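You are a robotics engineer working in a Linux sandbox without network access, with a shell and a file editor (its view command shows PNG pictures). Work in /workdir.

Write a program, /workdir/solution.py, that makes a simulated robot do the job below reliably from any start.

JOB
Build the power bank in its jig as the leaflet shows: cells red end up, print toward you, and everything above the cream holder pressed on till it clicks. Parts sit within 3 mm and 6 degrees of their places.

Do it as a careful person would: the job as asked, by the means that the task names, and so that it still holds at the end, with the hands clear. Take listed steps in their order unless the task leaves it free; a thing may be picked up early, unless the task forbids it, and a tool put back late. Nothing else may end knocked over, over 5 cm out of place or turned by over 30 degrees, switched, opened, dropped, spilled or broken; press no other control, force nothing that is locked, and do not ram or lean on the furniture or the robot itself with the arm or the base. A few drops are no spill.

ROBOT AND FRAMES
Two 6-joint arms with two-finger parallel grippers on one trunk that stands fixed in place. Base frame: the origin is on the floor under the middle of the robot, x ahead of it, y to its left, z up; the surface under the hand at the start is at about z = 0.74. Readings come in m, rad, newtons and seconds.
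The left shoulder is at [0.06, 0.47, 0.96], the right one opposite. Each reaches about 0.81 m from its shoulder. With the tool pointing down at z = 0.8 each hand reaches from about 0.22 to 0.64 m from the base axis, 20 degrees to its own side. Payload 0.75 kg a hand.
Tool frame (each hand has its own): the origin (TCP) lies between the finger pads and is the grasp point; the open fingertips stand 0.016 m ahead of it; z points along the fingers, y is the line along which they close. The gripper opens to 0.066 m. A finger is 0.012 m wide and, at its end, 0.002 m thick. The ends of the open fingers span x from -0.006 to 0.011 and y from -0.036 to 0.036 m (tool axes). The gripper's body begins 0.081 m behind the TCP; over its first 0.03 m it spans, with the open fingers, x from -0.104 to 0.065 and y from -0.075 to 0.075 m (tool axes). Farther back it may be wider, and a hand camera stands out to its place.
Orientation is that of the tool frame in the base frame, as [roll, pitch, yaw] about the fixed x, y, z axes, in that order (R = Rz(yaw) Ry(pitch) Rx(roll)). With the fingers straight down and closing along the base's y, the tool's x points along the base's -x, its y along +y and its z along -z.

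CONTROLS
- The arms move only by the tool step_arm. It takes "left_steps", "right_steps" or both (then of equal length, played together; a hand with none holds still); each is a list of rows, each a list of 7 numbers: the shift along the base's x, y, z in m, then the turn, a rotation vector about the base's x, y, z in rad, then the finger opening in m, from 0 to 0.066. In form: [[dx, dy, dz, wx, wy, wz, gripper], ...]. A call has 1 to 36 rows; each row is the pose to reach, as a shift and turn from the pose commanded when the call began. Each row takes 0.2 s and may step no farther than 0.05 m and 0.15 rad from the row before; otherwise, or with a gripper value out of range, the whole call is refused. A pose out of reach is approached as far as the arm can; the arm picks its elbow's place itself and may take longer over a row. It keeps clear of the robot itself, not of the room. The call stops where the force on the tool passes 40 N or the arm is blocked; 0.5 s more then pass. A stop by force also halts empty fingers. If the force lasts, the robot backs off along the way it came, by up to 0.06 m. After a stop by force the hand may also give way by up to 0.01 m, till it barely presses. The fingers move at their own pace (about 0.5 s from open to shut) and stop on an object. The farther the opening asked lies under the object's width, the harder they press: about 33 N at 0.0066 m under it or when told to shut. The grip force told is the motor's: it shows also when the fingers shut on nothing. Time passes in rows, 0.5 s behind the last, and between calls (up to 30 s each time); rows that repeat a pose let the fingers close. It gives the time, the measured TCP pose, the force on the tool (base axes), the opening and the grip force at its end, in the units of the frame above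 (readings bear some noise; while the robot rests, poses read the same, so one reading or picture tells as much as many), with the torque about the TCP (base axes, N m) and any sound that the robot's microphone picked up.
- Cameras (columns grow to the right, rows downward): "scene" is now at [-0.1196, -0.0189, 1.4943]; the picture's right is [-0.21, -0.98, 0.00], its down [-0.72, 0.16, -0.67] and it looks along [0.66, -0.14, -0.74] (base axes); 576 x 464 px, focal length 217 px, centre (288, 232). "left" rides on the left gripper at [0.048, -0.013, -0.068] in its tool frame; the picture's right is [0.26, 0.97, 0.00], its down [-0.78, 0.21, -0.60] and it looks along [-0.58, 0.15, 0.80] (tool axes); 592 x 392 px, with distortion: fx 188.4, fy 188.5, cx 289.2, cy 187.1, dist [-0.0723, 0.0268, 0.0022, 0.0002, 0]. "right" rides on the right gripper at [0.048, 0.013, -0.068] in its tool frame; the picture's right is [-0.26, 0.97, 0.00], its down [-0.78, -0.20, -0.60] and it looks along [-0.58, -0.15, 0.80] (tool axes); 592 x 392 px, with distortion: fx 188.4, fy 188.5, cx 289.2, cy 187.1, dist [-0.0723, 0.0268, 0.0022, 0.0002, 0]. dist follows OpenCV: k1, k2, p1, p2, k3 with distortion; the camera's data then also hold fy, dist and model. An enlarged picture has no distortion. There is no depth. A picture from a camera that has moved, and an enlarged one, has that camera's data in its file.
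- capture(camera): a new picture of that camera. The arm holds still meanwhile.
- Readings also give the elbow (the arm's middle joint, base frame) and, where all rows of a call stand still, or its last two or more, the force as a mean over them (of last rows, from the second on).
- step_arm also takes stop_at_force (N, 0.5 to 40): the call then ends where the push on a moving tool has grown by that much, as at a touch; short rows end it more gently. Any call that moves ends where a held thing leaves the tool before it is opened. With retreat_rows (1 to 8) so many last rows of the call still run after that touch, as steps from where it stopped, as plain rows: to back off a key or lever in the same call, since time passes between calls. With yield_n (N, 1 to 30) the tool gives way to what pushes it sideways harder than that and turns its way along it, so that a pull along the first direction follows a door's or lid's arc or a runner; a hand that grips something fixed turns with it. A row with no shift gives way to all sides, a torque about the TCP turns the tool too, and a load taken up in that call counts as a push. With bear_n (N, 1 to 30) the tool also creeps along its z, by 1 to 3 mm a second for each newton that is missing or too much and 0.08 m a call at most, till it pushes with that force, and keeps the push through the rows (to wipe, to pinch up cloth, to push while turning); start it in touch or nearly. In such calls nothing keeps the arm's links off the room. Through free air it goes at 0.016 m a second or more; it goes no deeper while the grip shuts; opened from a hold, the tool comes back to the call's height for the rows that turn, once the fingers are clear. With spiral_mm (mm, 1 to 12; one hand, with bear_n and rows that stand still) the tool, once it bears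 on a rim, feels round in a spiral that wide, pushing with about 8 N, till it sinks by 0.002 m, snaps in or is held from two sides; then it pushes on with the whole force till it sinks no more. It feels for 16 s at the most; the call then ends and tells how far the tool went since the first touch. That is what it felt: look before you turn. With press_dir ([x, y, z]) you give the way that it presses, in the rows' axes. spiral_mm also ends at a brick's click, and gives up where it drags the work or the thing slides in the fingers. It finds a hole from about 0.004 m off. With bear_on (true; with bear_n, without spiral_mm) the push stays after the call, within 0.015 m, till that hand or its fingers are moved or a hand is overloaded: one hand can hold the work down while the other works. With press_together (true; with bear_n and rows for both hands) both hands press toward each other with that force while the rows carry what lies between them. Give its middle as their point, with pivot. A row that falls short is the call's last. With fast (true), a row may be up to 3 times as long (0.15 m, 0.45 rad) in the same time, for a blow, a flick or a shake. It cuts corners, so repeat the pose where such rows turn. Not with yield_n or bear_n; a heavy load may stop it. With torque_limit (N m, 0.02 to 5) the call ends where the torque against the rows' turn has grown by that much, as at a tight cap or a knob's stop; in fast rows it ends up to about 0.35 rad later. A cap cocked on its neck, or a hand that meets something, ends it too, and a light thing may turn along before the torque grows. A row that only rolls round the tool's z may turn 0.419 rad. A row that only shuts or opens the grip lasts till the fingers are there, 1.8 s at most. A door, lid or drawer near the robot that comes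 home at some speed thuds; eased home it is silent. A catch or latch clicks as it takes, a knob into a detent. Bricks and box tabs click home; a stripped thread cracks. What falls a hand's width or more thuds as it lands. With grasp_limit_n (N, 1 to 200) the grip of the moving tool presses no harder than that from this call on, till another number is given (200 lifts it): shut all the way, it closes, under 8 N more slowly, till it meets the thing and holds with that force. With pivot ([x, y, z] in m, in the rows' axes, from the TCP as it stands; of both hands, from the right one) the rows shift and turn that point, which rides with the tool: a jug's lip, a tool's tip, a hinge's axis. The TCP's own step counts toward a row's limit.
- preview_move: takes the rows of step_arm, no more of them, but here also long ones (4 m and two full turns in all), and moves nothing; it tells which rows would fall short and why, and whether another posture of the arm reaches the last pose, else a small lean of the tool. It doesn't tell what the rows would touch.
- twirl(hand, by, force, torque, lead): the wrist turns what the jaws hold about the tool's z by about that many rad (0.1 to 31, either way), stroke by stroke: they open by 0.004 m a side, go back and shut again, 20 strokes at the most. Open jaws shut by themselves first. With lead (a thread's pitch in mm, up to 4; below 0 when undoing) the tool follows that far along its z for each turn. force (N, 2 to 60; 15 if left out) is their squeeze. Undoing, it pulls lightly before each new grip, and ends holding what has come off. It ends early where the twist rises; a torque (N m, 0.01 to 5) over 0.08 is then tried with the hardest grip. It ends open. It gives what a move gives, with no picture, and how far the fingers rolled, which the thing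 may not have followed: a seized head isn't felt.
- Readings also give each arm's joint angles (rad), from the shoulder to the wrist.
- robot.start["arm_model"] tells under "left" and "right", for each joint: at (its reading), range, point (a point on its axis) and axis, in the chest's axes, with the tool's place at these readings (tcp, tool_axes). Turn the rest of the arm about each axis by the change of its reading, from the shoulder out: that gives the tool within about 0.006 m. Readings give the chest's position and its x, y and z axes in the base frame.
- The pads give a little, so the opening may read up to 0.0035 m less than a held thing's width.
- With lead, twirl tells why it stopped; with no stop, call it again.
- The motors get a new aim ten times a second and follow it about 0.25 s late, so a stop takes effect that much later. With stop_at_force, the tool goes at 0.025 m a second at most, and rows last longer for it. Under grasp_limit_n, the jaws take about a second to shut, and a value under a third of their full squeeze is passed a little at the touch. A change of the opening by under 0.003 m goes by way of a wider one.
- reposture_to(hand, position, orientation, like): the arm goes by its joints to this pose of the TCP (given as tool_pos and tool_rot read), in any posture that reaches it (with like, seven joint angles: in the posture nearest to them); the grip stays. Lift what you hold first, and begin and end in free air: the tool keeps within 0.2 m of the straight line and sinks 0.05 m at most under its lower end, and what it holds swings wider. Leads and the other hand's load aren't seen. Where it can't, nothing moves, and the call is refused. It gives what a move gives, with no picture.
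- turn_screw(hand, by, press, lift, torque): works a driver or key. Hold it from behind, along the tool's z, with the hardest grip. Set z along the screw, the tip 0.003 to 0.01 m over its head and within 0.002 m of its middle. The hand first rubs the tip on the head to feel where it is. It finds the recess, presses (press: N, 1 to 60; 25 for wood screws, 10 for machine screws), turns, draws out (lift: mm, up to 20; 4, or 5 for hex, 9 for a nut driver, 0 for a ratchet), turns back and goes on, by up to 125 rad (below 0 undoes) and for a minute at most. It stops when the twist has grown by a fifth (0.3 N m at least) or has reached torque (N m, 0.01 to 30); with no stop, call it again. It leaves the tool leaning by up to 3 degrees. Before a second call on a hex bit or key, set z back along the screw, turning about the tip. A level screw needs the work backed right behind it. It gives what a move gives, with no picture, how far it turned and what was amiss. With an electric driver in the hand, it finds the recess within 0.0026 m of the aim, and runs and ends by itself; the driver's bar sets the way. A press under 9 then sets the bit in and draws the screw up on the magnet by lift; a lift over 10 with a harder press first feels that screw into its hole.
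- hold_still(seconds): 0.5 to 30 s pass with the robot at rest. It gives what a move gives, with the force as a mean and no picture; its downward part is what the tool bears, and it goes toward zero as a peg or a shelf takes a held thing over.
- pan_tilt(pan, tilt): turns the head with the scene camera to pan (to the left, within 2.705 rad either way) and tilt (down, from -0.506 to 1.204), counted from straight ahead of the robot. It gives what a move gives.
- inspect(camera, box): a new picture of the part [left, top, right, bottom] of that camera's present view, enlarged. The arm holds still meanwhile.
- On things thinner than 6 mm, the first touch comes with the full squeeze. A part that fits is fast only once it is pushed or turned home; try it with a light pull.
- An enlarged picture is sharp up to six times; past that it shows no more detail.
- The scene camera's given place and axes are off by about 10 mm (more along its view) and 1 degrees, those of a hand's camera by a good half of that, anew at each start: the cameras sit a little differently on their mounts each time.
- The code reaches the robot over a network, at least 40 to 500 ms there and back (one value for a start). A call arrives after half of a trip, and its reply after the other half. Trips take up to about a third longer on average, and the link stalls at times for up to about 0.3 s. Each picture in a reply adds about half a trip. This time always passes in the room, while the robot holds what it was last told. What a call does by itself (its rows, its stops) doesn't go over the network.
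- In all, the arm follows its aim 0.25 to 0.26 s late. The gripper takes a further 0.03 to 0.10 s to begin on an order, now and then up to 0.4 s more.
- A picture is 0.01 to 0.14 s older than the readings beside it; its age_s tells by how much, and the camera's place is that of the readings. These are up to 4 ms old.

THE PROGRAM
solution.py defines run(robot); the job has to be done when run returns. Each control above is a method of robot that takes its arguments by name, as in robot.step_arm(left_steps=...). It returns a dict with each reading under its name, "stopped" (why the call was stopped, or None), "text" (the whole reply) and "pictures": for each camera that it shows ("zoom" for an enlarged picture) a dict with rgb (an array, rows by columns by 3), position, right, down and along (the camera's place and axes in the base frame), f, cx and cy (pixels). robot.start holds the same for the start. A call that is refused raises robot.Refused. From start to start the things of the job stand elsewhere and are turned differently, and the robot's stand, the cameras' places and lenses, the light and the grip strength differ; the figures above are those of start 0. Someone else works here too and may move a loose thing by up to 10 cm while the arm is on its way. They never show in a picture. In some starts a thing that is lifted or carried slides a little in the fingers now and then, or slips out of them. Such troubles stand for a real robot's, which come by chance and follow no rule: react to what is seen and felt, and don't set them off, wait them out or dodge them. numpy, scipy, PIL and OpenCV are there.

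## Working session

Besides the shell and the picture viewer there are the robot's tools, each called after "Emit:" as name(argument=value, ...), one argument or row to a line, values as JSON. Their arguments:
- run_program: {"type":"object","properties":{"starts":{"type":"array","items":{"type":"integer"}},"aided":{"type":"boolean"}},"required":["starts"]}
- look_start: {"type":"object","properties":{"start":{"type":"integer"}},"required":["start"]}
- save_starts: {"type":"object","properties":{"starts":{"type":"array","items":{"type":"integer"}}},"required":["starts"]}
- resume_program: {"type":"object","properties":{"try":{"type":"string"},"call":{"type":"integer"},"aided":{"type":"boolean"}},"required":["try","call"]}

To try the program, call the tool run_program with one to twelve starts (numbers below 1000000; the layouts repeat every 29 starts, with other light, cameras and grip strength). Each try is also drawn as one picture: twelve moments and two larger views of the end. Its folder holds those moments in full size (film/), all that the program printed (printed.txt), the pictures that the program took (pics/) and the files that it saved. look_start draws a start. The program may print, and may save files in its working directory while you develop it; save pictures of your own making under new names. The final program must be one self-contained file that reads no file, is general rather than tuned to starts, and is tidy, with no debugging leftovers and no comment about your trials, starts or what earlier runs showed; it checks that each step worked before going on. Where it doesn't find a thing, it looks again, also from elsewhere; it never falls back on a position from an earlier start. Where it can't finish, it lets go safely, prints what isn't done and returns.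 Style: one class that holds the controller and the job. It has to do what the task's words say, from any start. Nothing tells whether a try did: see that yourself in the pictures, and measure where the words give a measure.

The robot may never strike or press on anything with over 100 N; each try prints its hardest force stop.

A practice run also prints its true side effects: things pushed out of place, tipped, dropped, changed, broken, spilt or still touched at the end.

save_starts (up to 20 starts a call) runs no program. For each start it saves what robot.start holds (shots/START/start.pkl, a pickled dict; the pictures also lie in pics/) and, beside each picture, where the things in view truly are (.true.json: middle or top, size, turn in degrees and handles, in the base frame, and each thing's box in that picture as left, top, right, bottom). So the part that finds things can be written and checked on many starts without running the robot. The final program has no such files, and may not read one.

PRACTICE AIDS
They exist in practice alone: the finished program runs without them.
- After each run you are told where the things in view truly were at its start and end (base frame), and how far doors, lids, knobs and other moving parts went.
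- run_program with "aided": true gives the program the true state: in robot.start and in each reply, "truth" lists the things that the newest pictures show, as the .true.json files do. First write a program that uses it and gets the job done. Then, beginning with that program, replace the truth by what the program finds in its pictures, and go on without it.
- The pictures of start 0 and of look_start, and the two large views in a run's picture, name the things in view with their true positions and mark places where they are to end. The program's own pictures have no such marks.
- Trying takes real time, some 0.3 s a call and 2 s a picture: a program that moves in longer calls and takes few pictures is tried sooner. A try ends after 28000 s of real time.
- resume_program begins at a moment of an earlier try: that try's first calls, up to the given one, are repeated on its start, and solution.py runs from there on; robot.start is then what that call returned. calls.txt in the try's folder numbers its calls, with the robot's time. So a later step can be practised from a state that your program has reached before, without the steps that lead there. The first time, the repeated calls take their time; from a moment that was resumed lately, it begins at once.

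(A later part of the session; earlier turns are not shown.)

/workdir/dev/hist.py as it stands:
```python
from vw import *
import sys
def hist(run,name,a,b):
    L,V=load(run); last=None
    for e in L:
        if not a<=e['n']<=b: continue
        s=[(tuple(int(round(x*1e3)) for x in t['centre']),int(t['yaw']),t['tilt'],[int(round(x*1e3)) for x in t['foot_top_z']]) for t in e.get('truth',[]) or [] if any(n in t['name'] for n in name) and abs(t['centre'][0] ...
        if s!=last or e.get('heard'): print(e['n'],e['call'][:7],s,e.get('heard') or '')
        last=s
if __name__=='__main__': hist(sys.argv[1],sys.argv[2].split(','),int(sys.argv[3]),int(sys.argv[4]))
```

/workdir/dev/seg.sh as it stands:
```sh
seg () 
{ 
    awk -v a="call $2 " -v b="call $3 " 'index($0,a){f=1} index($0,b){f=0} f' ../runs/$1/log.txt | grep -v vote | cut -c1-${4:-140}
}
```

```bash
cd /workdir/dev; . ./seg.sh; seg 039_start61 979 1182 150 | grep -v "stack\|REFUSED\|thing\|far\|near" | cut -c1-110; ./py hist.py 039_start61 button 1000 1182 | cut -c1-100 | awk 'NR%1==0' | grep -v '\[\] *$' | head -50
```

```text
== button [42.  0. 85.] call 979 real 2099 owed 0 try 0
   examined button 1.73 [ -1.   -0.    0.1  -9.4   7.5 -91.1] tilt 2
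  chart [6.6 9.9]
  start 6.9 right [-0.259 -0.966  8.268] 0.01
   991 at  [-0.5  0.2  1.2] [1. 2. 0.] 
   opening 8.9 for 10.0
   994 in hand 0.84/14 [ 0.8 -0.1 -0.1] [-14.  -6.  -1.] sd [0.5 0.7 1.1] [57. 41. 34.]
  move right seat 9.4
   lowest 0.005 [-1.4 -1.3 -1.5 -1.2 -1.4 -1.2 -0.6  0.   0.6]
   peck 1003 [0. 0.] 1.1 [-1.2  0.6 15. ] [2.3 1.2 9.3] [-9. -4. -1.] [14.7, 7.8, 1.9]
   peck 1010 [ 0.  -0.2] 0.6 [-2.   0.1 14. ] [0.8 0.2 5.4] [-18. -13.   3.] [15.6, 8.3, -0.7]
   sunk [1.1 0.2 6.1] [-4.  2.  3.] [15.4, 8.5, -2.3]
   seated 0.95 [ 0.3  0.1  3.4 -1.  10.8 -0. ]
   press button [ 42.   0. 103.] tilt 57 roll 0
   alight 1022 0.5 [-0.1  1.   5.6] [0.7 1.9 0.8]
    F 1.0 [ 0.1 -0.8 -2. ] [-9.8, -3.9, 3.6]
    F 2.0 [ 0.5 -0.7 -2.4] [-5.5, -1.9, 5.5]
    F 3.0 [ 3.2  1.1 -3.4] [-4.5, -1.3, 5.0]
    F 3.9 [ 4.6  0.3 -8. ] [1.6, 1.1, 3.6]
    F 4.9 [ 4.9 -0.  -8.4] [-1.7, -1.3, 4.9]
    F 5.9 [ 5.1 -0.1 -8.4] [-2.3, -0.3, 7.2]
   seated 0.69 [-0.2 -0.2  1.5  5.8  0.8  0.1]
   press button [ 42.  -0. 101.] tilt 57 roll 0
   alight 1039 0.5 [-0.8  0.7  4.9] [-1.4  0.8  1. ]
    F 1.2 [-0.4 -0.1 -0.2] [-5.1, -5.3, 6.0]
    F 2.3 [-1.1 -0.5 -0.5] [-2.2, -2.7, 6.2]
    F 3.5 [-2.2 -1.9 -1. ] [-4.0, -2.7, 7.6]
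    F 4.6 [-4.  -4.7 -6.4] [-1.0, -1.1, 5.3]
    F 5.8 [-3.8 -4.8 -6.5] [-0.6, -0.6, 6.0]
    F 6.9 [-3.8 -4.8 -6.6] [-1.4, -0.2, 9.2]
   seated 0.70 [-0.4 -0.   1.5  5.5 -4.6 -0.1]
   press button [ 41.  -0. 101.] tilt 57 roll 0
   alight 1055 0.9 [0.2 0.8 5.7] [-0.4  1.1  1.1]
    F 1.5 [-0.5 -0.6 -0.4] [-4.3, -3.8, 4.2]
    F 3.0 [-1.  -1.  -0.6] [-6.8, -5.6, 6.4]
    F 4.5 [-1.5 -1.1 -0.8] [-0.2, -1.0, 6.7]
    F 6.1 [-5.1 -5.7 -6.5] [-1.5, 0.9, 7.1]
    F 7.6 [-5.  -5.5 -6.7] [1.3, 1.2, 9.9]
    F 9.1 [-3.9 -5.4 -6.8] [0.3, -0.3, 11.9]
   seated 0.77 [-0.1 -0.   1.5  9.5  0.1 -0.3]
Snag: the button does not go home.
== button [42.  0. 85.] call 1068 real 2238 owed 1 try 1
   examined button 1.39 [ 0.3  0.9 -0.1 38.6 23.1  2.5] tilt 3
  chart [6.6 9.9]
  start 19.6 right [-0.797 -0.839 11.264] 0.01
   1081 at  [-0.1  0.3  0.8] [2. 3. 1.] 
   opening 8.7 for 10.0
   1084 in hand 0.85/11 [0.9 0.1 0.3] [ 3.  4. -0.] sd [0.6 0.8 1.1] [57. 45. 37.]
  move right seat 3.2
   lowest 0.0 [0.7 1.4 2.  2.6 3.2 3.9 4.5 5.1 5.7]
   peck 1093 [0. 0.] 0.7 [-1.5  0.3 15.3] [0.5 0.5 2.7] [-19. -15.   2.] [14.8, 8.8, -0.8]
   sunk [0.9 0.3 1.4] [-0.  4. -3.] [14.7, 8.9, -1.0]
   seated 0.93 [ 0.1  0.2  2.3 -1.6  6.7 -0. ]
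   press button [ 42.   0. 102.] tilt 57 roll 0
   alight 1105 0.9 [-0.6  0.2  4.3] [ 2.3  0.3 -0.6]
    F 1.0 [ 0.3  0.  -0.2] [-3.5, -1.0, 6.2]
    F 2.0 [ 4.1  0.4 -4.2] [-1.6, -0.5, 3.3]
    F 3.0 [ 4.7  0.7 -5.9] [3.2, 0.7, 4.2]
    F 4.0 [ 4.7  0.8 -6. ] [1.9, -0.2, 5.9]
    F 5.0 [ 5.   0.7 -6.1] [0.0, -0.6, 7.8]
    F 6.0 [ 5.   0.3 -6.1] [3.0, 0.8, 8.9]
   seated 0.68 [-0.1 -0.1  1.5  3.3  3.7  0.1]
   press button [ 42.  -0. 101.] tilt 57 roll 0
   alight 1126 0.8 [0.2 0.4 4.6] [-0.4 -0.1  0.9]
    F 1.1 [ 1.4  1.3 -0.1] [-5.7, -2.0, 4.0]
    F 2.3 [ 1.8  2.5 -0.1] [2.5, 1.2, 4.2]
    F 3.4 [ 4.5  3.  -1.3] [-5.1, -2.5, 6.4]
    F 4.6 [ 6.2  2.8 -6.1] [2.4, 0.3, 4.8]
    F 5.7 [ 6.5  2.4 -6.3] [-2.5, -1.0, 7.8]
    F 6.9 [ 7.   2.9 -6.5] [-2.9, -0.8, 9.3]
   seated 0.64 [-0.1 -0.1  1.5  4.6  2.8  0.1]
   press button [ 42.  -0. 101.] tilt 57 roll 0
   alight 1143 0.9 [-0.6 -0.   4.3] [-1.1  0.1  0.9]
    F 1.5 [-0.1 -0.  -0.2] [-4.8, -6.2, 5.1]
    F 3.0 [-1.3 -0.9 -0.6] [-3.2, -4.2, 6.5]
    F 4.5 [-4.3 -3.5 -1.4] [-3.4, -2.7, 7.7]
    F 6.0 [-4.4 -4.5 -6.3] [1.3, 0.8, 7.5]
    F 7.5 [-4.5 -4.5 -6.5] [-0.9, -2.3, 9.8]
    F 9.0 [-3.9 -4.7 -6.4] [-0.7, -2.0, 11.6]
   seated 0.68 [-0.1  0.1  1.5 10.  -4.1 -0.2]
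Snag: the button does not go home.
== button [42.  0. 85.] call 1157 real 2375 owed 1 try 2
   examined button 1.40 [ 0.8  0.9 -0.1 48.5  9.2  0.9] tilt 3
   seated 0.77 [-0.1 -0.2  1.5  4.1  5.2 -0. ]
   press button [ 42.  -0. 101.] tilt 57 roll 0
   alight 1173 0.6 [0.  0.8 6. ] [-0.2  0.5  1.1]
    F 1.0 [ 0.3  0.6 -0.3] [-6.3, -2.3, 3.6]
    F 2.0 [ 0.3  0.4 -0.4] [-4.3, -1.3, 4.9]
    F 3.0 [ 0.8  0.6 -0.7] [-5.3, -2.2, 5.5]
    F 4.0 [ 1.   0.6 -0.8] [-1.2, -0.8, 8.0]
    F 5.0 [ 1.8  1.5 -0.9] [2.1, 0.3, 8.0]
  SOUND 1179 heard snap
    F 6.0 [ 2.1  0.8 -1.9] [-0.3, 0.3, 9.6]
   seated 0.70 [-0.1 -0.1  0.4  3.5  3.3  0.3]
1000 step_ar [((621, -108, 853), 119, 5, [846, 860])] 
1001 step_ar [((621, -108, 855), 119, 5, [847, 862])] 
1002 step_ar [((622, -107, 856), 119, 4, [848, 863])] 
1003 step_ar [((624, -105, 850), 119, 1, [843, 857])] 
1004 step_ar [((625, -107, 859), 119, 5, [852, 866])] 
1005 inspect [((625, -107, 859), 119, 5, [852, 867])] 
1006 step_ar [((623, -108, 857), 119, 4, [849, 864])] 
1007 step_ar [((621, -108, 855), 119, 5, [848, 862])] 
1008 step_ar [((623, -107, 856), 119, 4, [848, 863])] 
1009 step_ar [((622, -108, 855), 119, 5, [848, 862])] 
1010 step_ar [((624, -106, 847), 120, 1, [839, 854])] 
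1011 step_ar [((624, -106, 847), 120, 1, [840, 854])] 
1012 step_ar [((623, -107, 842), 119, 0, [835, 849])] 
1023 step_ar [((623, -107, 842), 119, 1, [835, 849])] 
1024 step_ar [((623, -108, 842), 119, 3, [835, 850])] 
1025 step_ar [((623, -108, 842), 119, 8, [834, 850])] 
1026 step_ar [((623, -107, 843), 127, 5, [835, 850])] 
1027 step_ar [((623, -107, 843), 128, 6, [835, 850])] 
1029 step_ar [((623, -107, 843), 126, 6, [835, 850])] 
1030 step_ar [((623, -107, 842), 120, 0, [835, 849])] 
1040 step_ar [((623, -107, 842), 120, 1, [835, 849])] 
1041 step_ar [((623, -107, 842), 120, 2, [835, 849])] 
1042 step_ar [((623, -107, 842), 120, 6, [834, 849])] 
1043 step_ar [((623, -108, 843), 127, 3, [835, 850])] 
1044 step_ar [((623, -108, 843), 129, 4, [835, 850])] 
1046 step_ar [((623, -108, 843), 130, 5, [835, 850])] 
1047 step_ar [((623, -107, 842), 129, 0, [835, 849])] 
1056 step_ar [((623, -107, 842), 129, 1, [835, 849])] 
1057 step_ar [((623, -107, 842), 129, 2, [835, 849])] 
1058 step_ar [((623, -107, 842), 129, 4, [835, 849])] 
1059 step_ar [((623, -107, 842), 107, 1, [835, 850])] 
1060 step_ar [((623, -108, 842), 107, 2, [835, 850])] 
1061 step_ar [((623, -108, 843), 107, 5, [835, 850])] 
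1063 step_ar [((623, -107, 842), 111, 0, [835, 849])] 
1082 step_ar [((623, -107, 843), 114, 3, [835, 850])] 
1083 step_ar [((623, -108, 883), 113, 3, [876, 890])] 
1084 inspect [((624, -108, 884), 113, 3, [877, 891])] 
1085 repostu [((631, -111, 942), 28, 50, [932, 952])] 
1086 repostu [((630, -114, 1000), -60, 73, [992, 1007])] 
1087 repostu [((631, -108, 928), -135, 45, [918, 938])] 
1088 repostu [((627, -106, 906), -178, 24, [897, 916])] 
1089 repostu [((622, -104, 884), 145, 10, [876, 892])] 
1090 step_ar [((620, -105, 859), 144, 11, [850, 867])] 
1092 step_ar [((622, -108, 856), 144, 10, [848, 864])] 
1093 step_ar [((623, -107, 844), 145, 7, [836, 851])] 
1094 step_ar [((624, -107, 843), 145, 5, [835, 850])] 
1095 step_ar [((623, -107, 842), 145, 0, [835, 849])] 
1105 step_ar [((623, -108, 842), 145, 3, [835, 850])] 
1106 step_ar [((623, -108, 842), 145, 5, [835, 850])] 
1107 step_ar [((623, -107, 842), 149, 1, [835, 850])] 
```

```bash
cd /workdir/dev; . ./seg.sh; seg 039_start67 622 792 150 | grep -v "REFUSED\|far\|near\|  F " | cut -c1-125 | head -60; sed -i 's/abs(t\[.centre.\]\[1\]+.065)<.1\]/abs(t["centre"][1]+.015)<.13]/' hist.py;  ./py hist.py 039_start67 rail 660 792 | cut -c1-130 | grep -v '\[\] *$' | head -24
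```

```text
== rail [ 0. 22. 57.] call 622 real 1302 owed 1 try 2
   gone rail -0.63
     scene red 0.24 [ 109. -338.   10.] 1.47 rail
   examined rail 1.59 [  0.    0.6   0.1 -15.5 -14.3  -1.6] tilt 177
  chart [17.2 14.2]
  start 31.5 right [26.  -0.  19.5] 0.012
   637 at  [-0.2  1.1  0.4] [ 4.  3. -1.] 
   opening 11.0 for 12.0
   640 in hand 0.70/197 [-0.6 -0.1  0.2] [-7. -0. -5.] sd [0.4 0.2 0.4] [10.  8.  2.]
  move right pass 19.0
   644 in hand 0.69/196 [-0.3 -0.3  0.2] [1. 4. 7.] sd [0.5 0.2 0.1] [5. 5. 9.]
   650 at  [-0.5  0.1  0.7] [-2.  1.  0.] 
   opening 11.5 for 12.0
   654 in hand 0.84/97 [-0.3 -1.2  0.7] [14.  4. -7.] sd [0.6 0.3 0.2] [ 9. 10. 15.]
  move left seat 13.6
   lowest 0.0 [2.8 2.8 2.8 2.9 3.3 3.6 3.6 3.6 3.6]
   659 stack left 0.69/379 [0.6 0.  0.5] [-1.  0. -5.] sd [0.3 0.2 0.3] [4. 3. 2.]
   659   thing 0.69/97 [ 0.9 -0.1  1.1] [ 1. -4.  9.] sd [0.4 0.3 0.5] [13.  5.  3.]
   peck 667 [0. 0.] 2.3 [-0.8 -1.6 12.8] [ 1.5 -0.5  1.6] [ 3. -8.  4.] [-13.8, 7.2, 4.0]
   sunk [ 1.4 -0.7  1.6] [ 3. -7.  1.] [-15.2, 8.7, 3.7]
   671 stack left 0.69/431 [ 0.2 -0.6 -0.5] [-3. -1.  3.] sd [0.4 0.2 0.3] [4. 3. 2.]
   671   thing 0.32/92 [-0.6 -0.6 -8.4] [ 13.   9. -15.] sd [0.6 0.4 0.8] [19. 10.  5.]
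   seated 0.32 [0.  0.  0.8 0.  0.  0. ]
   672 stack right 0.63/197 [-1.1  2.8  2.8] [-2.  2.  2.] sd [0.7 0.5 0.6] [3. 3. 3.]
   672   thing 0.46/27 [-0.1 -0.5 -5.8] [  3.   9. -54.] sd [0.7 0.6 1.4] [22. 21. 16.]
   seated 0.46 [ -0.1  -0.5  -5.    3.4   9.3 -54.2]
   677 stack left 0.69/214 [0.3 1.5 0.6] [-0. -1.  4.] sd [0.2 0.3 0.2] [3. 2. 2.]
   press rail [-26.  23.  73.] tilt 41 roll 0
   alight 681 0.7 [0.6 0.3 6.3] [1.6 3.2 5.2]
   690 stack left 0.78/234 [-0.1  0.2 -0.1] [-2.  2. -0.] sd [0.2 0.3 0.2] [3. 2. 2.]
   690   thing 0.59/121 [0.9 7.3 0.3] [ 12. -42. 235.] sd [0.4 0.6 0.5] [16.  7.  6.]
   seated 0.59 [  0.9   7.3   0.3  11.6 -42.  235.5]
   691 stack right 0.63/199 [-0.1  0.1  0.3] [-2.  5.  1.] sd [0.7 0.6 0.6] [3. 3. 3.]
   691   thing 0.46/26 [-0.1 -0.4 -5.1] [ -1.   7. -45.] sd [0.7 0.6 1.4] [22. 21. 17.]
   seated 0.46 [ -0.1  -0.4  -5.1  -1.1   6.5 -45.4]
   696 stack left 0.73/188 [-0.7  0.5  0.5] [-0.  1. -1.] sd [0.1 0.3 0.1] [2. 2. 3.]
   press rail [26. 20. 73.] tilt 57 roll 0
   alight 704 0.4 [0.6 0.8 6. ] [1.3 1.3 0.9]
   713 stack left 0.65/223 [-1.  -0.4 -0.4] [-3. -1.  1.] sd [0.1 0.3 0.1] [3. 2. 3.]
   713   thing 0.69/108 [ 1.5 -3.5  2.4] [-260.  -35.   70.] sd [0.2 0.6 0.3] [11.  4.  9.]
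   seated 0.69 [   1.5   -3.5    2.4 -259.6  -35.3   70.1]
   714 stack right 0.63/198 [-0.1 -1.3 -0.3] [ 3. -7. -1.] sd [0.7 0.6 0.6] [2. 3. 3.]
   714   thing 0.50/26 [-0.1 -0.4 -4.6] [ 13.  19. -39.] sd [0.7 0.6 1.4] [23. 22. 17.]
   seated 0.50 [ -0.1  -0.4  -4.6  12.7  19.1 -38.9]
   718 stack left 0.69/224 [ 0.7 -0.5 -0.4] [1. 2. 3.] sd [0.3 0.3 0.2] [3. 2. 2.]
   press rail [-26.  22.  74.] tilt 41 roll 0
   alight 726 0.9 [0.9 0.4 7. ] [1.1 1.4 4.8]
   735 stack left 0.75/221 [-0.3  0.6  0.1] [ 1. -2.  3.] sd [0.2 0.3 0.2] [3. 2. 2.]
   735   thing 0.33/86 [-0.8  0.4 -6.6] [-16.  72.   7.] sd [0.3 0.5 0.4] [18.  7.  9.]
   seated 0.33 [0. 0. 0. 0. 0. 0.]
   736 stack right 0.62/192 [-0.2 -0.3  0.3] [-0. -1.  2.] sd [0.7 0.5 0.6] [3. 3. 3.]
   736   thing 0.47/26 [-0.2 -0.5 -4.6] [  9.  21. -49.] sd [0.7 0.6 1.4] [22. 23. 16.]
   seated 0.47 [ -0.2  -0.5  -4.6   9.4  20.5 -49.1]
   741 stack left 0.71/188 [-0.7  0.4  0.6] [-1.  2. -2.] sd [0.1 0.3 0.1] [3. 2. 3.]
   press rail [26. 20. 73.] tilt 57 roll 0
   alight 745 0.5 [0.7 0.7 6.5] [-0.2 -0.5 -3. ]
   754 stack left 0.62/224 [-0.3 -1.1 -0.3] [-2. -1.  1.] sd [0.1 0.4 0.1] [3. 2. 3.]
   754   thing 0.54/124 [ 0.8 -0.6  1.7] [  6. -55.  38.] sd [0.2 0.5 0.2] [11.  4. 12.]
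   seated 0.54 [  0.8  -0.6   1.7   5.9 -54.9  37.7]
   759 stack left 0.72/395 [-0.8 -0.7 -0.8] [ 2.  2. -5.] sd [0.2 0.2 0.3] [3. 4. 2.]
660 step_ar [((601, 34, 816), 90, 0, [805, 826]), ((639, 35, 823), 90, 12, [812, 835])] 
661 step_ar [((601, 34, 816), 90, 0, [805, 826]), ((641, 34, 828), 90, 13, [817, 840])] 
662 step_ar [((601, 34, 816), 90, 0, [805, 826]), ((640, 35, 824), 90, 13, [812, 836])] 
663 step_ar [((601, 34, 816), 90, 0, [805, 826]), ((639, 35, 827), 90, 13, [815, 838])] 
664 step_ar [((601, 34, 816), 90, 0, [805, 826]), ((640, 34, 823), 90, 12, [811, 834])] 
665 step_ar [((601, 34, 816), 90, 0, [805, 826]), ((645, 34, 831), 90, 14, [819, 842])] 
666 step_ar [((601, 34, 816), 90, 0, [805, 826]), ((640, 34, 828), 90, 13, [817, 840])] 
667 step_ar [((601, 34, 816), 90, 0, [805, 826]), ((643, 33, 817), 90, 13, [805, 829])] 
669 step_ar [((601, 34, 816), 90, 0, [805, 826]), ((652, 35, 815), 106, 0, [805, 826])] 
670 step_ar [((601, 34, 816), 90, 0, [805, 826]), ((652, 35, 815), 107, 0, [805, 826])] 
679 step_ar [((601, 34, 816), 90, 0, [805, 826]), ((652, 35, 815), 107, 1, [804, 826])] 
680 step_ar [((601, 34, 816), 90, 0, [805, 826]), ((653, 34, 815), 106, 1, [805, 826])] 
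681 step_ar [((601, 34, 816), 90, 0, [805, 826]), ((653, 34, 815), 106, 1, [804, 826])] 
682 step_ar [((601, 34, 816), 90, 0, [805, 826]), ((653, 35, 815), 106, 1, [804, 826])] 
683 step_ar [((601, 34, 816), 90, 0, [805, 826]), ((653, 34, 815), 106, 1, [804, 826])] 
684 step_ar [((601, 34, 816), 90, 0, [805, 826]), ((653, 35, 815), 106, 0, [804, 826])] 
686 step_ar [((601, 34, 816), 90, 0, [805, 826]), ((652, 35, 815), 106, 0, [804, 826])] 
687 step_ar [((601, 35, 816), 90, 0, [805, 826]), ((652, 35, 815), 106, 0, [804, 826])] 
688 step_ar [((601, 34, 816), 90, 0, [805, 826]), ((653, 35, 815), 106, 1, [804, 826])] 
689 step_ar [((601, 34, 816), 90, 0, [805, 826]), ((653, 35, 815), 107, 0, [805, 826])] 
706 step_ar [((601, 35, 816), 90, 0, [805, 826]), ((653, 35, 815), 106, 0, [805, 826])] 
707 step_ar [((601, 35, 816), 90, 0, [805, 826]), ((653, 36, 815), 106, 2, [804, 826])] 
708 step_ar [((601, 35, 816), 90, 0, [805, 826]), ((653, 36, 815), 106, 1, [804, 826])] 
709 step_ar [((601, 35, 816), 90, 0, [805, 826]), ((652, 36, 815), 106, 2, [804, 826])] 
```

```bash
cd /workdir/dev; . ./seg.sh; seg 039_start24 619 743 150 | grep -v "REFUSED\|far\|near\|  F " | cut -c1-125 | head -50;  ./py hist.py 039_start24 rail 660 743 | cut -c1-130 | grep -v '\[\] *$' | head -14
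```

```text
== rail [ 0. 22. 57.] call 619 real 1317 owed 1 try 2
   gone rail 0.06
     scene red 0.20 [-183.    4.   10.] 1.34 rail
   examined rail 1.34 [    0.7    34.5     6.8   -64.8   482.7 -3101.1] tilt 113
  chart [12.5 15.5]
  start 42.5 left [42.    -1.732 16.7  ] 0.0088
   638 at  [ 3.3 -0.5  4.1] [  3. -11.   4.] 
   opening 8.4 for 8.8
   641 in hand 0.59/65 [-3.3  0.1 -9.8] [-52.  93.   4.] sd [0.4 0.4 0.5] [16.  6.  5.]
  move left rest 21.5
   645 down  [ 1.2 -0.2  1.4] [-3. -6.  2.] 
  start 17.0 left [-0.  -2.  16.7] 0.0088
   654 at  [-0.9 -0.9 -0.5] [ 2.  1. -1.] 
   opening 7.6 for 8.8
   657 in hand 0.69/88 [-0.3  0.1  2.7] [-67. -42.  14.] sd [0.3 0.2 0.7] [18. 14.  5.]
  move left pass 18.4
   661 in hand 0.81/99 [-0.6  0.8  0.1] [-45.  44. -15.] sd [0.4 0.6 0.2] [ 6.  8. 13.]
   668 at  [ 0.1 -0.7 -0.1] [-3. -1.  4.] 
   opening 10.8 for 12.0
   672 in hand 0.60/61 [-0.5  1.5 -1.3] [-40. -18.   5.] sd [0.5 0.5 0.6] [25. 23.  6.]
  move right seat 12.8
   lowest 0.0 [1.3 1.7 2.1 2.4 2.4 2.6 2.6 2.6 2.7]
   677 stack right 0.70/424 [ 0.7  1.  -0.2] [-2.  0. -1.] sd [0.3 0.2 0.3] [4. 3. 2.]
   677   thing 0.60/61 [0.4 0.1 0.2] [ 3.  0. -5.] sd [0.3 0.3 0.5] [15. 11.  3.]
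   peck 685 [0. 0.] 0.9 [-0.6  0.5 10.4] [1.5 1.5 3.2] [ 2. 10. -0.] [-14.6, -7.1, 5.8]
   sunk [1.9 1.7 3.2] [3. 9. 3.] [-6.4, -3.5, 4.4]
   689 stack right 0.70/419 [-0.3 -0.2 -0.2] [1. 1. 4.] sd [0.3 0.3 0.4] [4. 3. 2.]
   689   thing 0.59/81 [ 5.7 -2.5 -3.6] [22. 82.  4.] sd [0.5 0.7 0.9] [34. 12.  5.]
   seated 0.59 [ 5.7 -2.5 -2.  22.4 82.2  4.3]
   692 stack left 0.66/277 [-1.1  0.2 -0.3] [ 0. -4.  5.] sd [0.5 0.2 0.2] [3. 2. 2.]
   692   thing 0.53/99 [ 0.3 -1.6 -2.7] [54. 59. 10.] sd [0.6 0.4 0.4] [17.  4.  3.]
   seated 0.53 [ 0.3 -1.6 -1.1 54.3 58.9 10.4]
   697 stack right 0.75/194 [-1.2  0.3 -0.8] [-1. -3.  5.] sd [0.1 0.3 0.2] [3. 2. 3.]
   press rail [-24.  19.  78.] tilt 49 roll 0
   alight 702 0.5 [-0.3  0.5  5.1] [ 0.3 -0.2  1.3]
   711 stack right 0.71/232 [ 0.3 -0.   1.1] [-4.  5. -3.] sd [0.2 0.3 0.2] [3. 2. 3.]
   711   thing 0.47/111 [ 1.5 -0.7 -0.7] [ 29.   6. -16.] sd [0.2 0.5 0.3] [11.  7. 12.]
   seated 0.47 [  1.5  -0.7  -0.7  29.2   5.9 -15.6]
   715 stack right 0.77/248 [ 0.2 -0.6 -0.3] [-1. -0. -1.] sd [0.2 0.3 0.2] [3. 2. 2.]
   press rail [28. 20. 77.] tilt 41 roll 0
   alight 727 2.6 [-0.9  2.4  9.2] [-1.1  2.1  9. ]
   736 stack right 0.61/248 [-0.6 -0.4 -0. ] [-1.  2. -2.] sd [0.3 0.3 0.2] [4. 2. 2.]
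   736   thing 0.61/103 [ 5.1 -0.4 -2.8] [49. 50. 22.] sd [0.5 0.7 0.6] [12.  8.  8.]
   seated 0.61 [ 5.1 -0.4 -2.8 49.3 50.  21.6]
   739 stack left 0.62/279 [-0.  -1.7 -0.4] [ 2.  3. -5.] sd [0.5 0.2 0.2] [3. 2. 2.]
   739   thing 0.55/122 [ 2.3 -3.6 -1.3] [-12.  59.  -2.] sd [1.3 0.4 0.6] [19.  4.  4.]
   seated 0.55 [  2.3  -3.6  -1.3 -12.5  58.7  -2. ]
Snag: the rail is not in its seat.
660 step_ar [((602, -65, 816), -90, 0, [805, 826])] 
675 repostu [((640, -73, 862), 90, 164, [850, 874]), ((602, -65, 816), -90, 0, [805, 826])] 
676 step_ar [((638, -72, 838), 90, 165, [827, 850]), ((602, -65, 816), -90, 0, [805, 826])] 
677 inspect [((638, -72, 839), 90, 165, [827, 850]), ((602, -65, 816), -90, 0, [805, 826])] 
678 step_ar [((640, -71, 839), 90, 164, [826, 851]), ((602, -65, 816), -90, 0, [805, 826])] 
679 step_ar [((638, -72, 832), 90, 165, [820, 844]), ((602, -65, 816), -90, 0, [805, 826])] 
680 step_ar [((637, -71, 838), 90, 165, [826, 851]), ((602, -65, 816), -90, 0, [805, 826])] 
681 step_ar [((640, -70, 839), 90, 164, [826, 851]), ((602, -65, 816), -90, 0, [805, 826])] 
682 step_ar [((639, -72, 836), 90, 165, [824, 848]), ((602, -65, 816), -90, 0, [805, 826])] 
683 step_ar [((641, -71, 836), 90, 164, [824, 848]), ((602, -65, 816), -90, 0, [805, 826])] 
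684 step_ar [((640, -71, 836), 90, 165, [824, 849]), ((602, -65, 816), -90, 0, [805, 826])] 
685 step_ar [((641, -70, 829), 90, 164, [816, 842]), ((602, -65, 816), -90, 0, [805, 826])] 
686 step_ar [((642, -69, 829), 90, 164, [817, 842]), ((602, -65, 816), -90, 0, [805, 826])] 
687 step_ar [((643, -70, 827), 89, 180, [817, 838]), ((602, -65, 816), -90, 0, [805, 826])] 
```

```bash
cd /workdir; ls; wc -l src/*.py; cat src/build.py; ls dev | head -100
```

```text
dev
mos.py
pics
runs
shots
solution.py
src
start0
t1.py
    83 src/a_pose.py
   201 src/b_shapes.py
     9 src/build.py
   206 src/c_vision.py
   183 src/c_zcolour.py
   127 src/d_arm.py
   178 src/e_parts.py
   422 src/f_job.py
   249 src/g_plan.py
   387 src/h_handle.py
   194 src/i_survey.py
   133 src/j_job.py
  2372 total
import sys,glob
def source(extra=()):
    out=''
    for f in sorted(glob.glob('/workdir/src/[a-z]_*.py'))+list(extra):
        t=open(f).read().rstrip('\n')+'\n'
        out+=('' if not out else '\n' if t.startswith('    ') else '\n\n')+t
    return out
if __name__=='__main__':
    open('/workdir/solution.py','w').write(source(sys.argv[1:]))
_sol.py
an.py
an2.py
an3.py
base_ps.pkl
cal.pkl
calls.py
cmp.py
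col1.py
colours1.pkl
crop.py
d1.py
d2.py
d3.py
e1.py
e2.py
e3.py
ed.py
ev.py
f1.py
f2.py
geo.py
go.sh
hand0.py
hist.py
ideal.py
kin.py
lk.py
m1.py
m2.py
m3.py
m4.py
m5.py
m6.py
m7.py
m8.py
met.py
old
p1.py
p2.py
per1.py
pm.py
py
q.py
rec.py
seg.sh
sh1.py
sm.py
sol.py
src_034
src_035
src_036
src_038
src_039
station.py
station_P.pkl
sv.py
t2.py
t3.py
t4.py
t5.py
t6.py
t7.py
t8.py
t9.py
t9b.py
t9c.py
tile.py
top.py
tp.py
tr.py
util.py
vw.py
where.py
x1.py
x10.py
x11.py
x12.py
x2.py
x3.py
x4.py
x5.py
x6.py
x7.py
x8.py
x9.py
z.py
```

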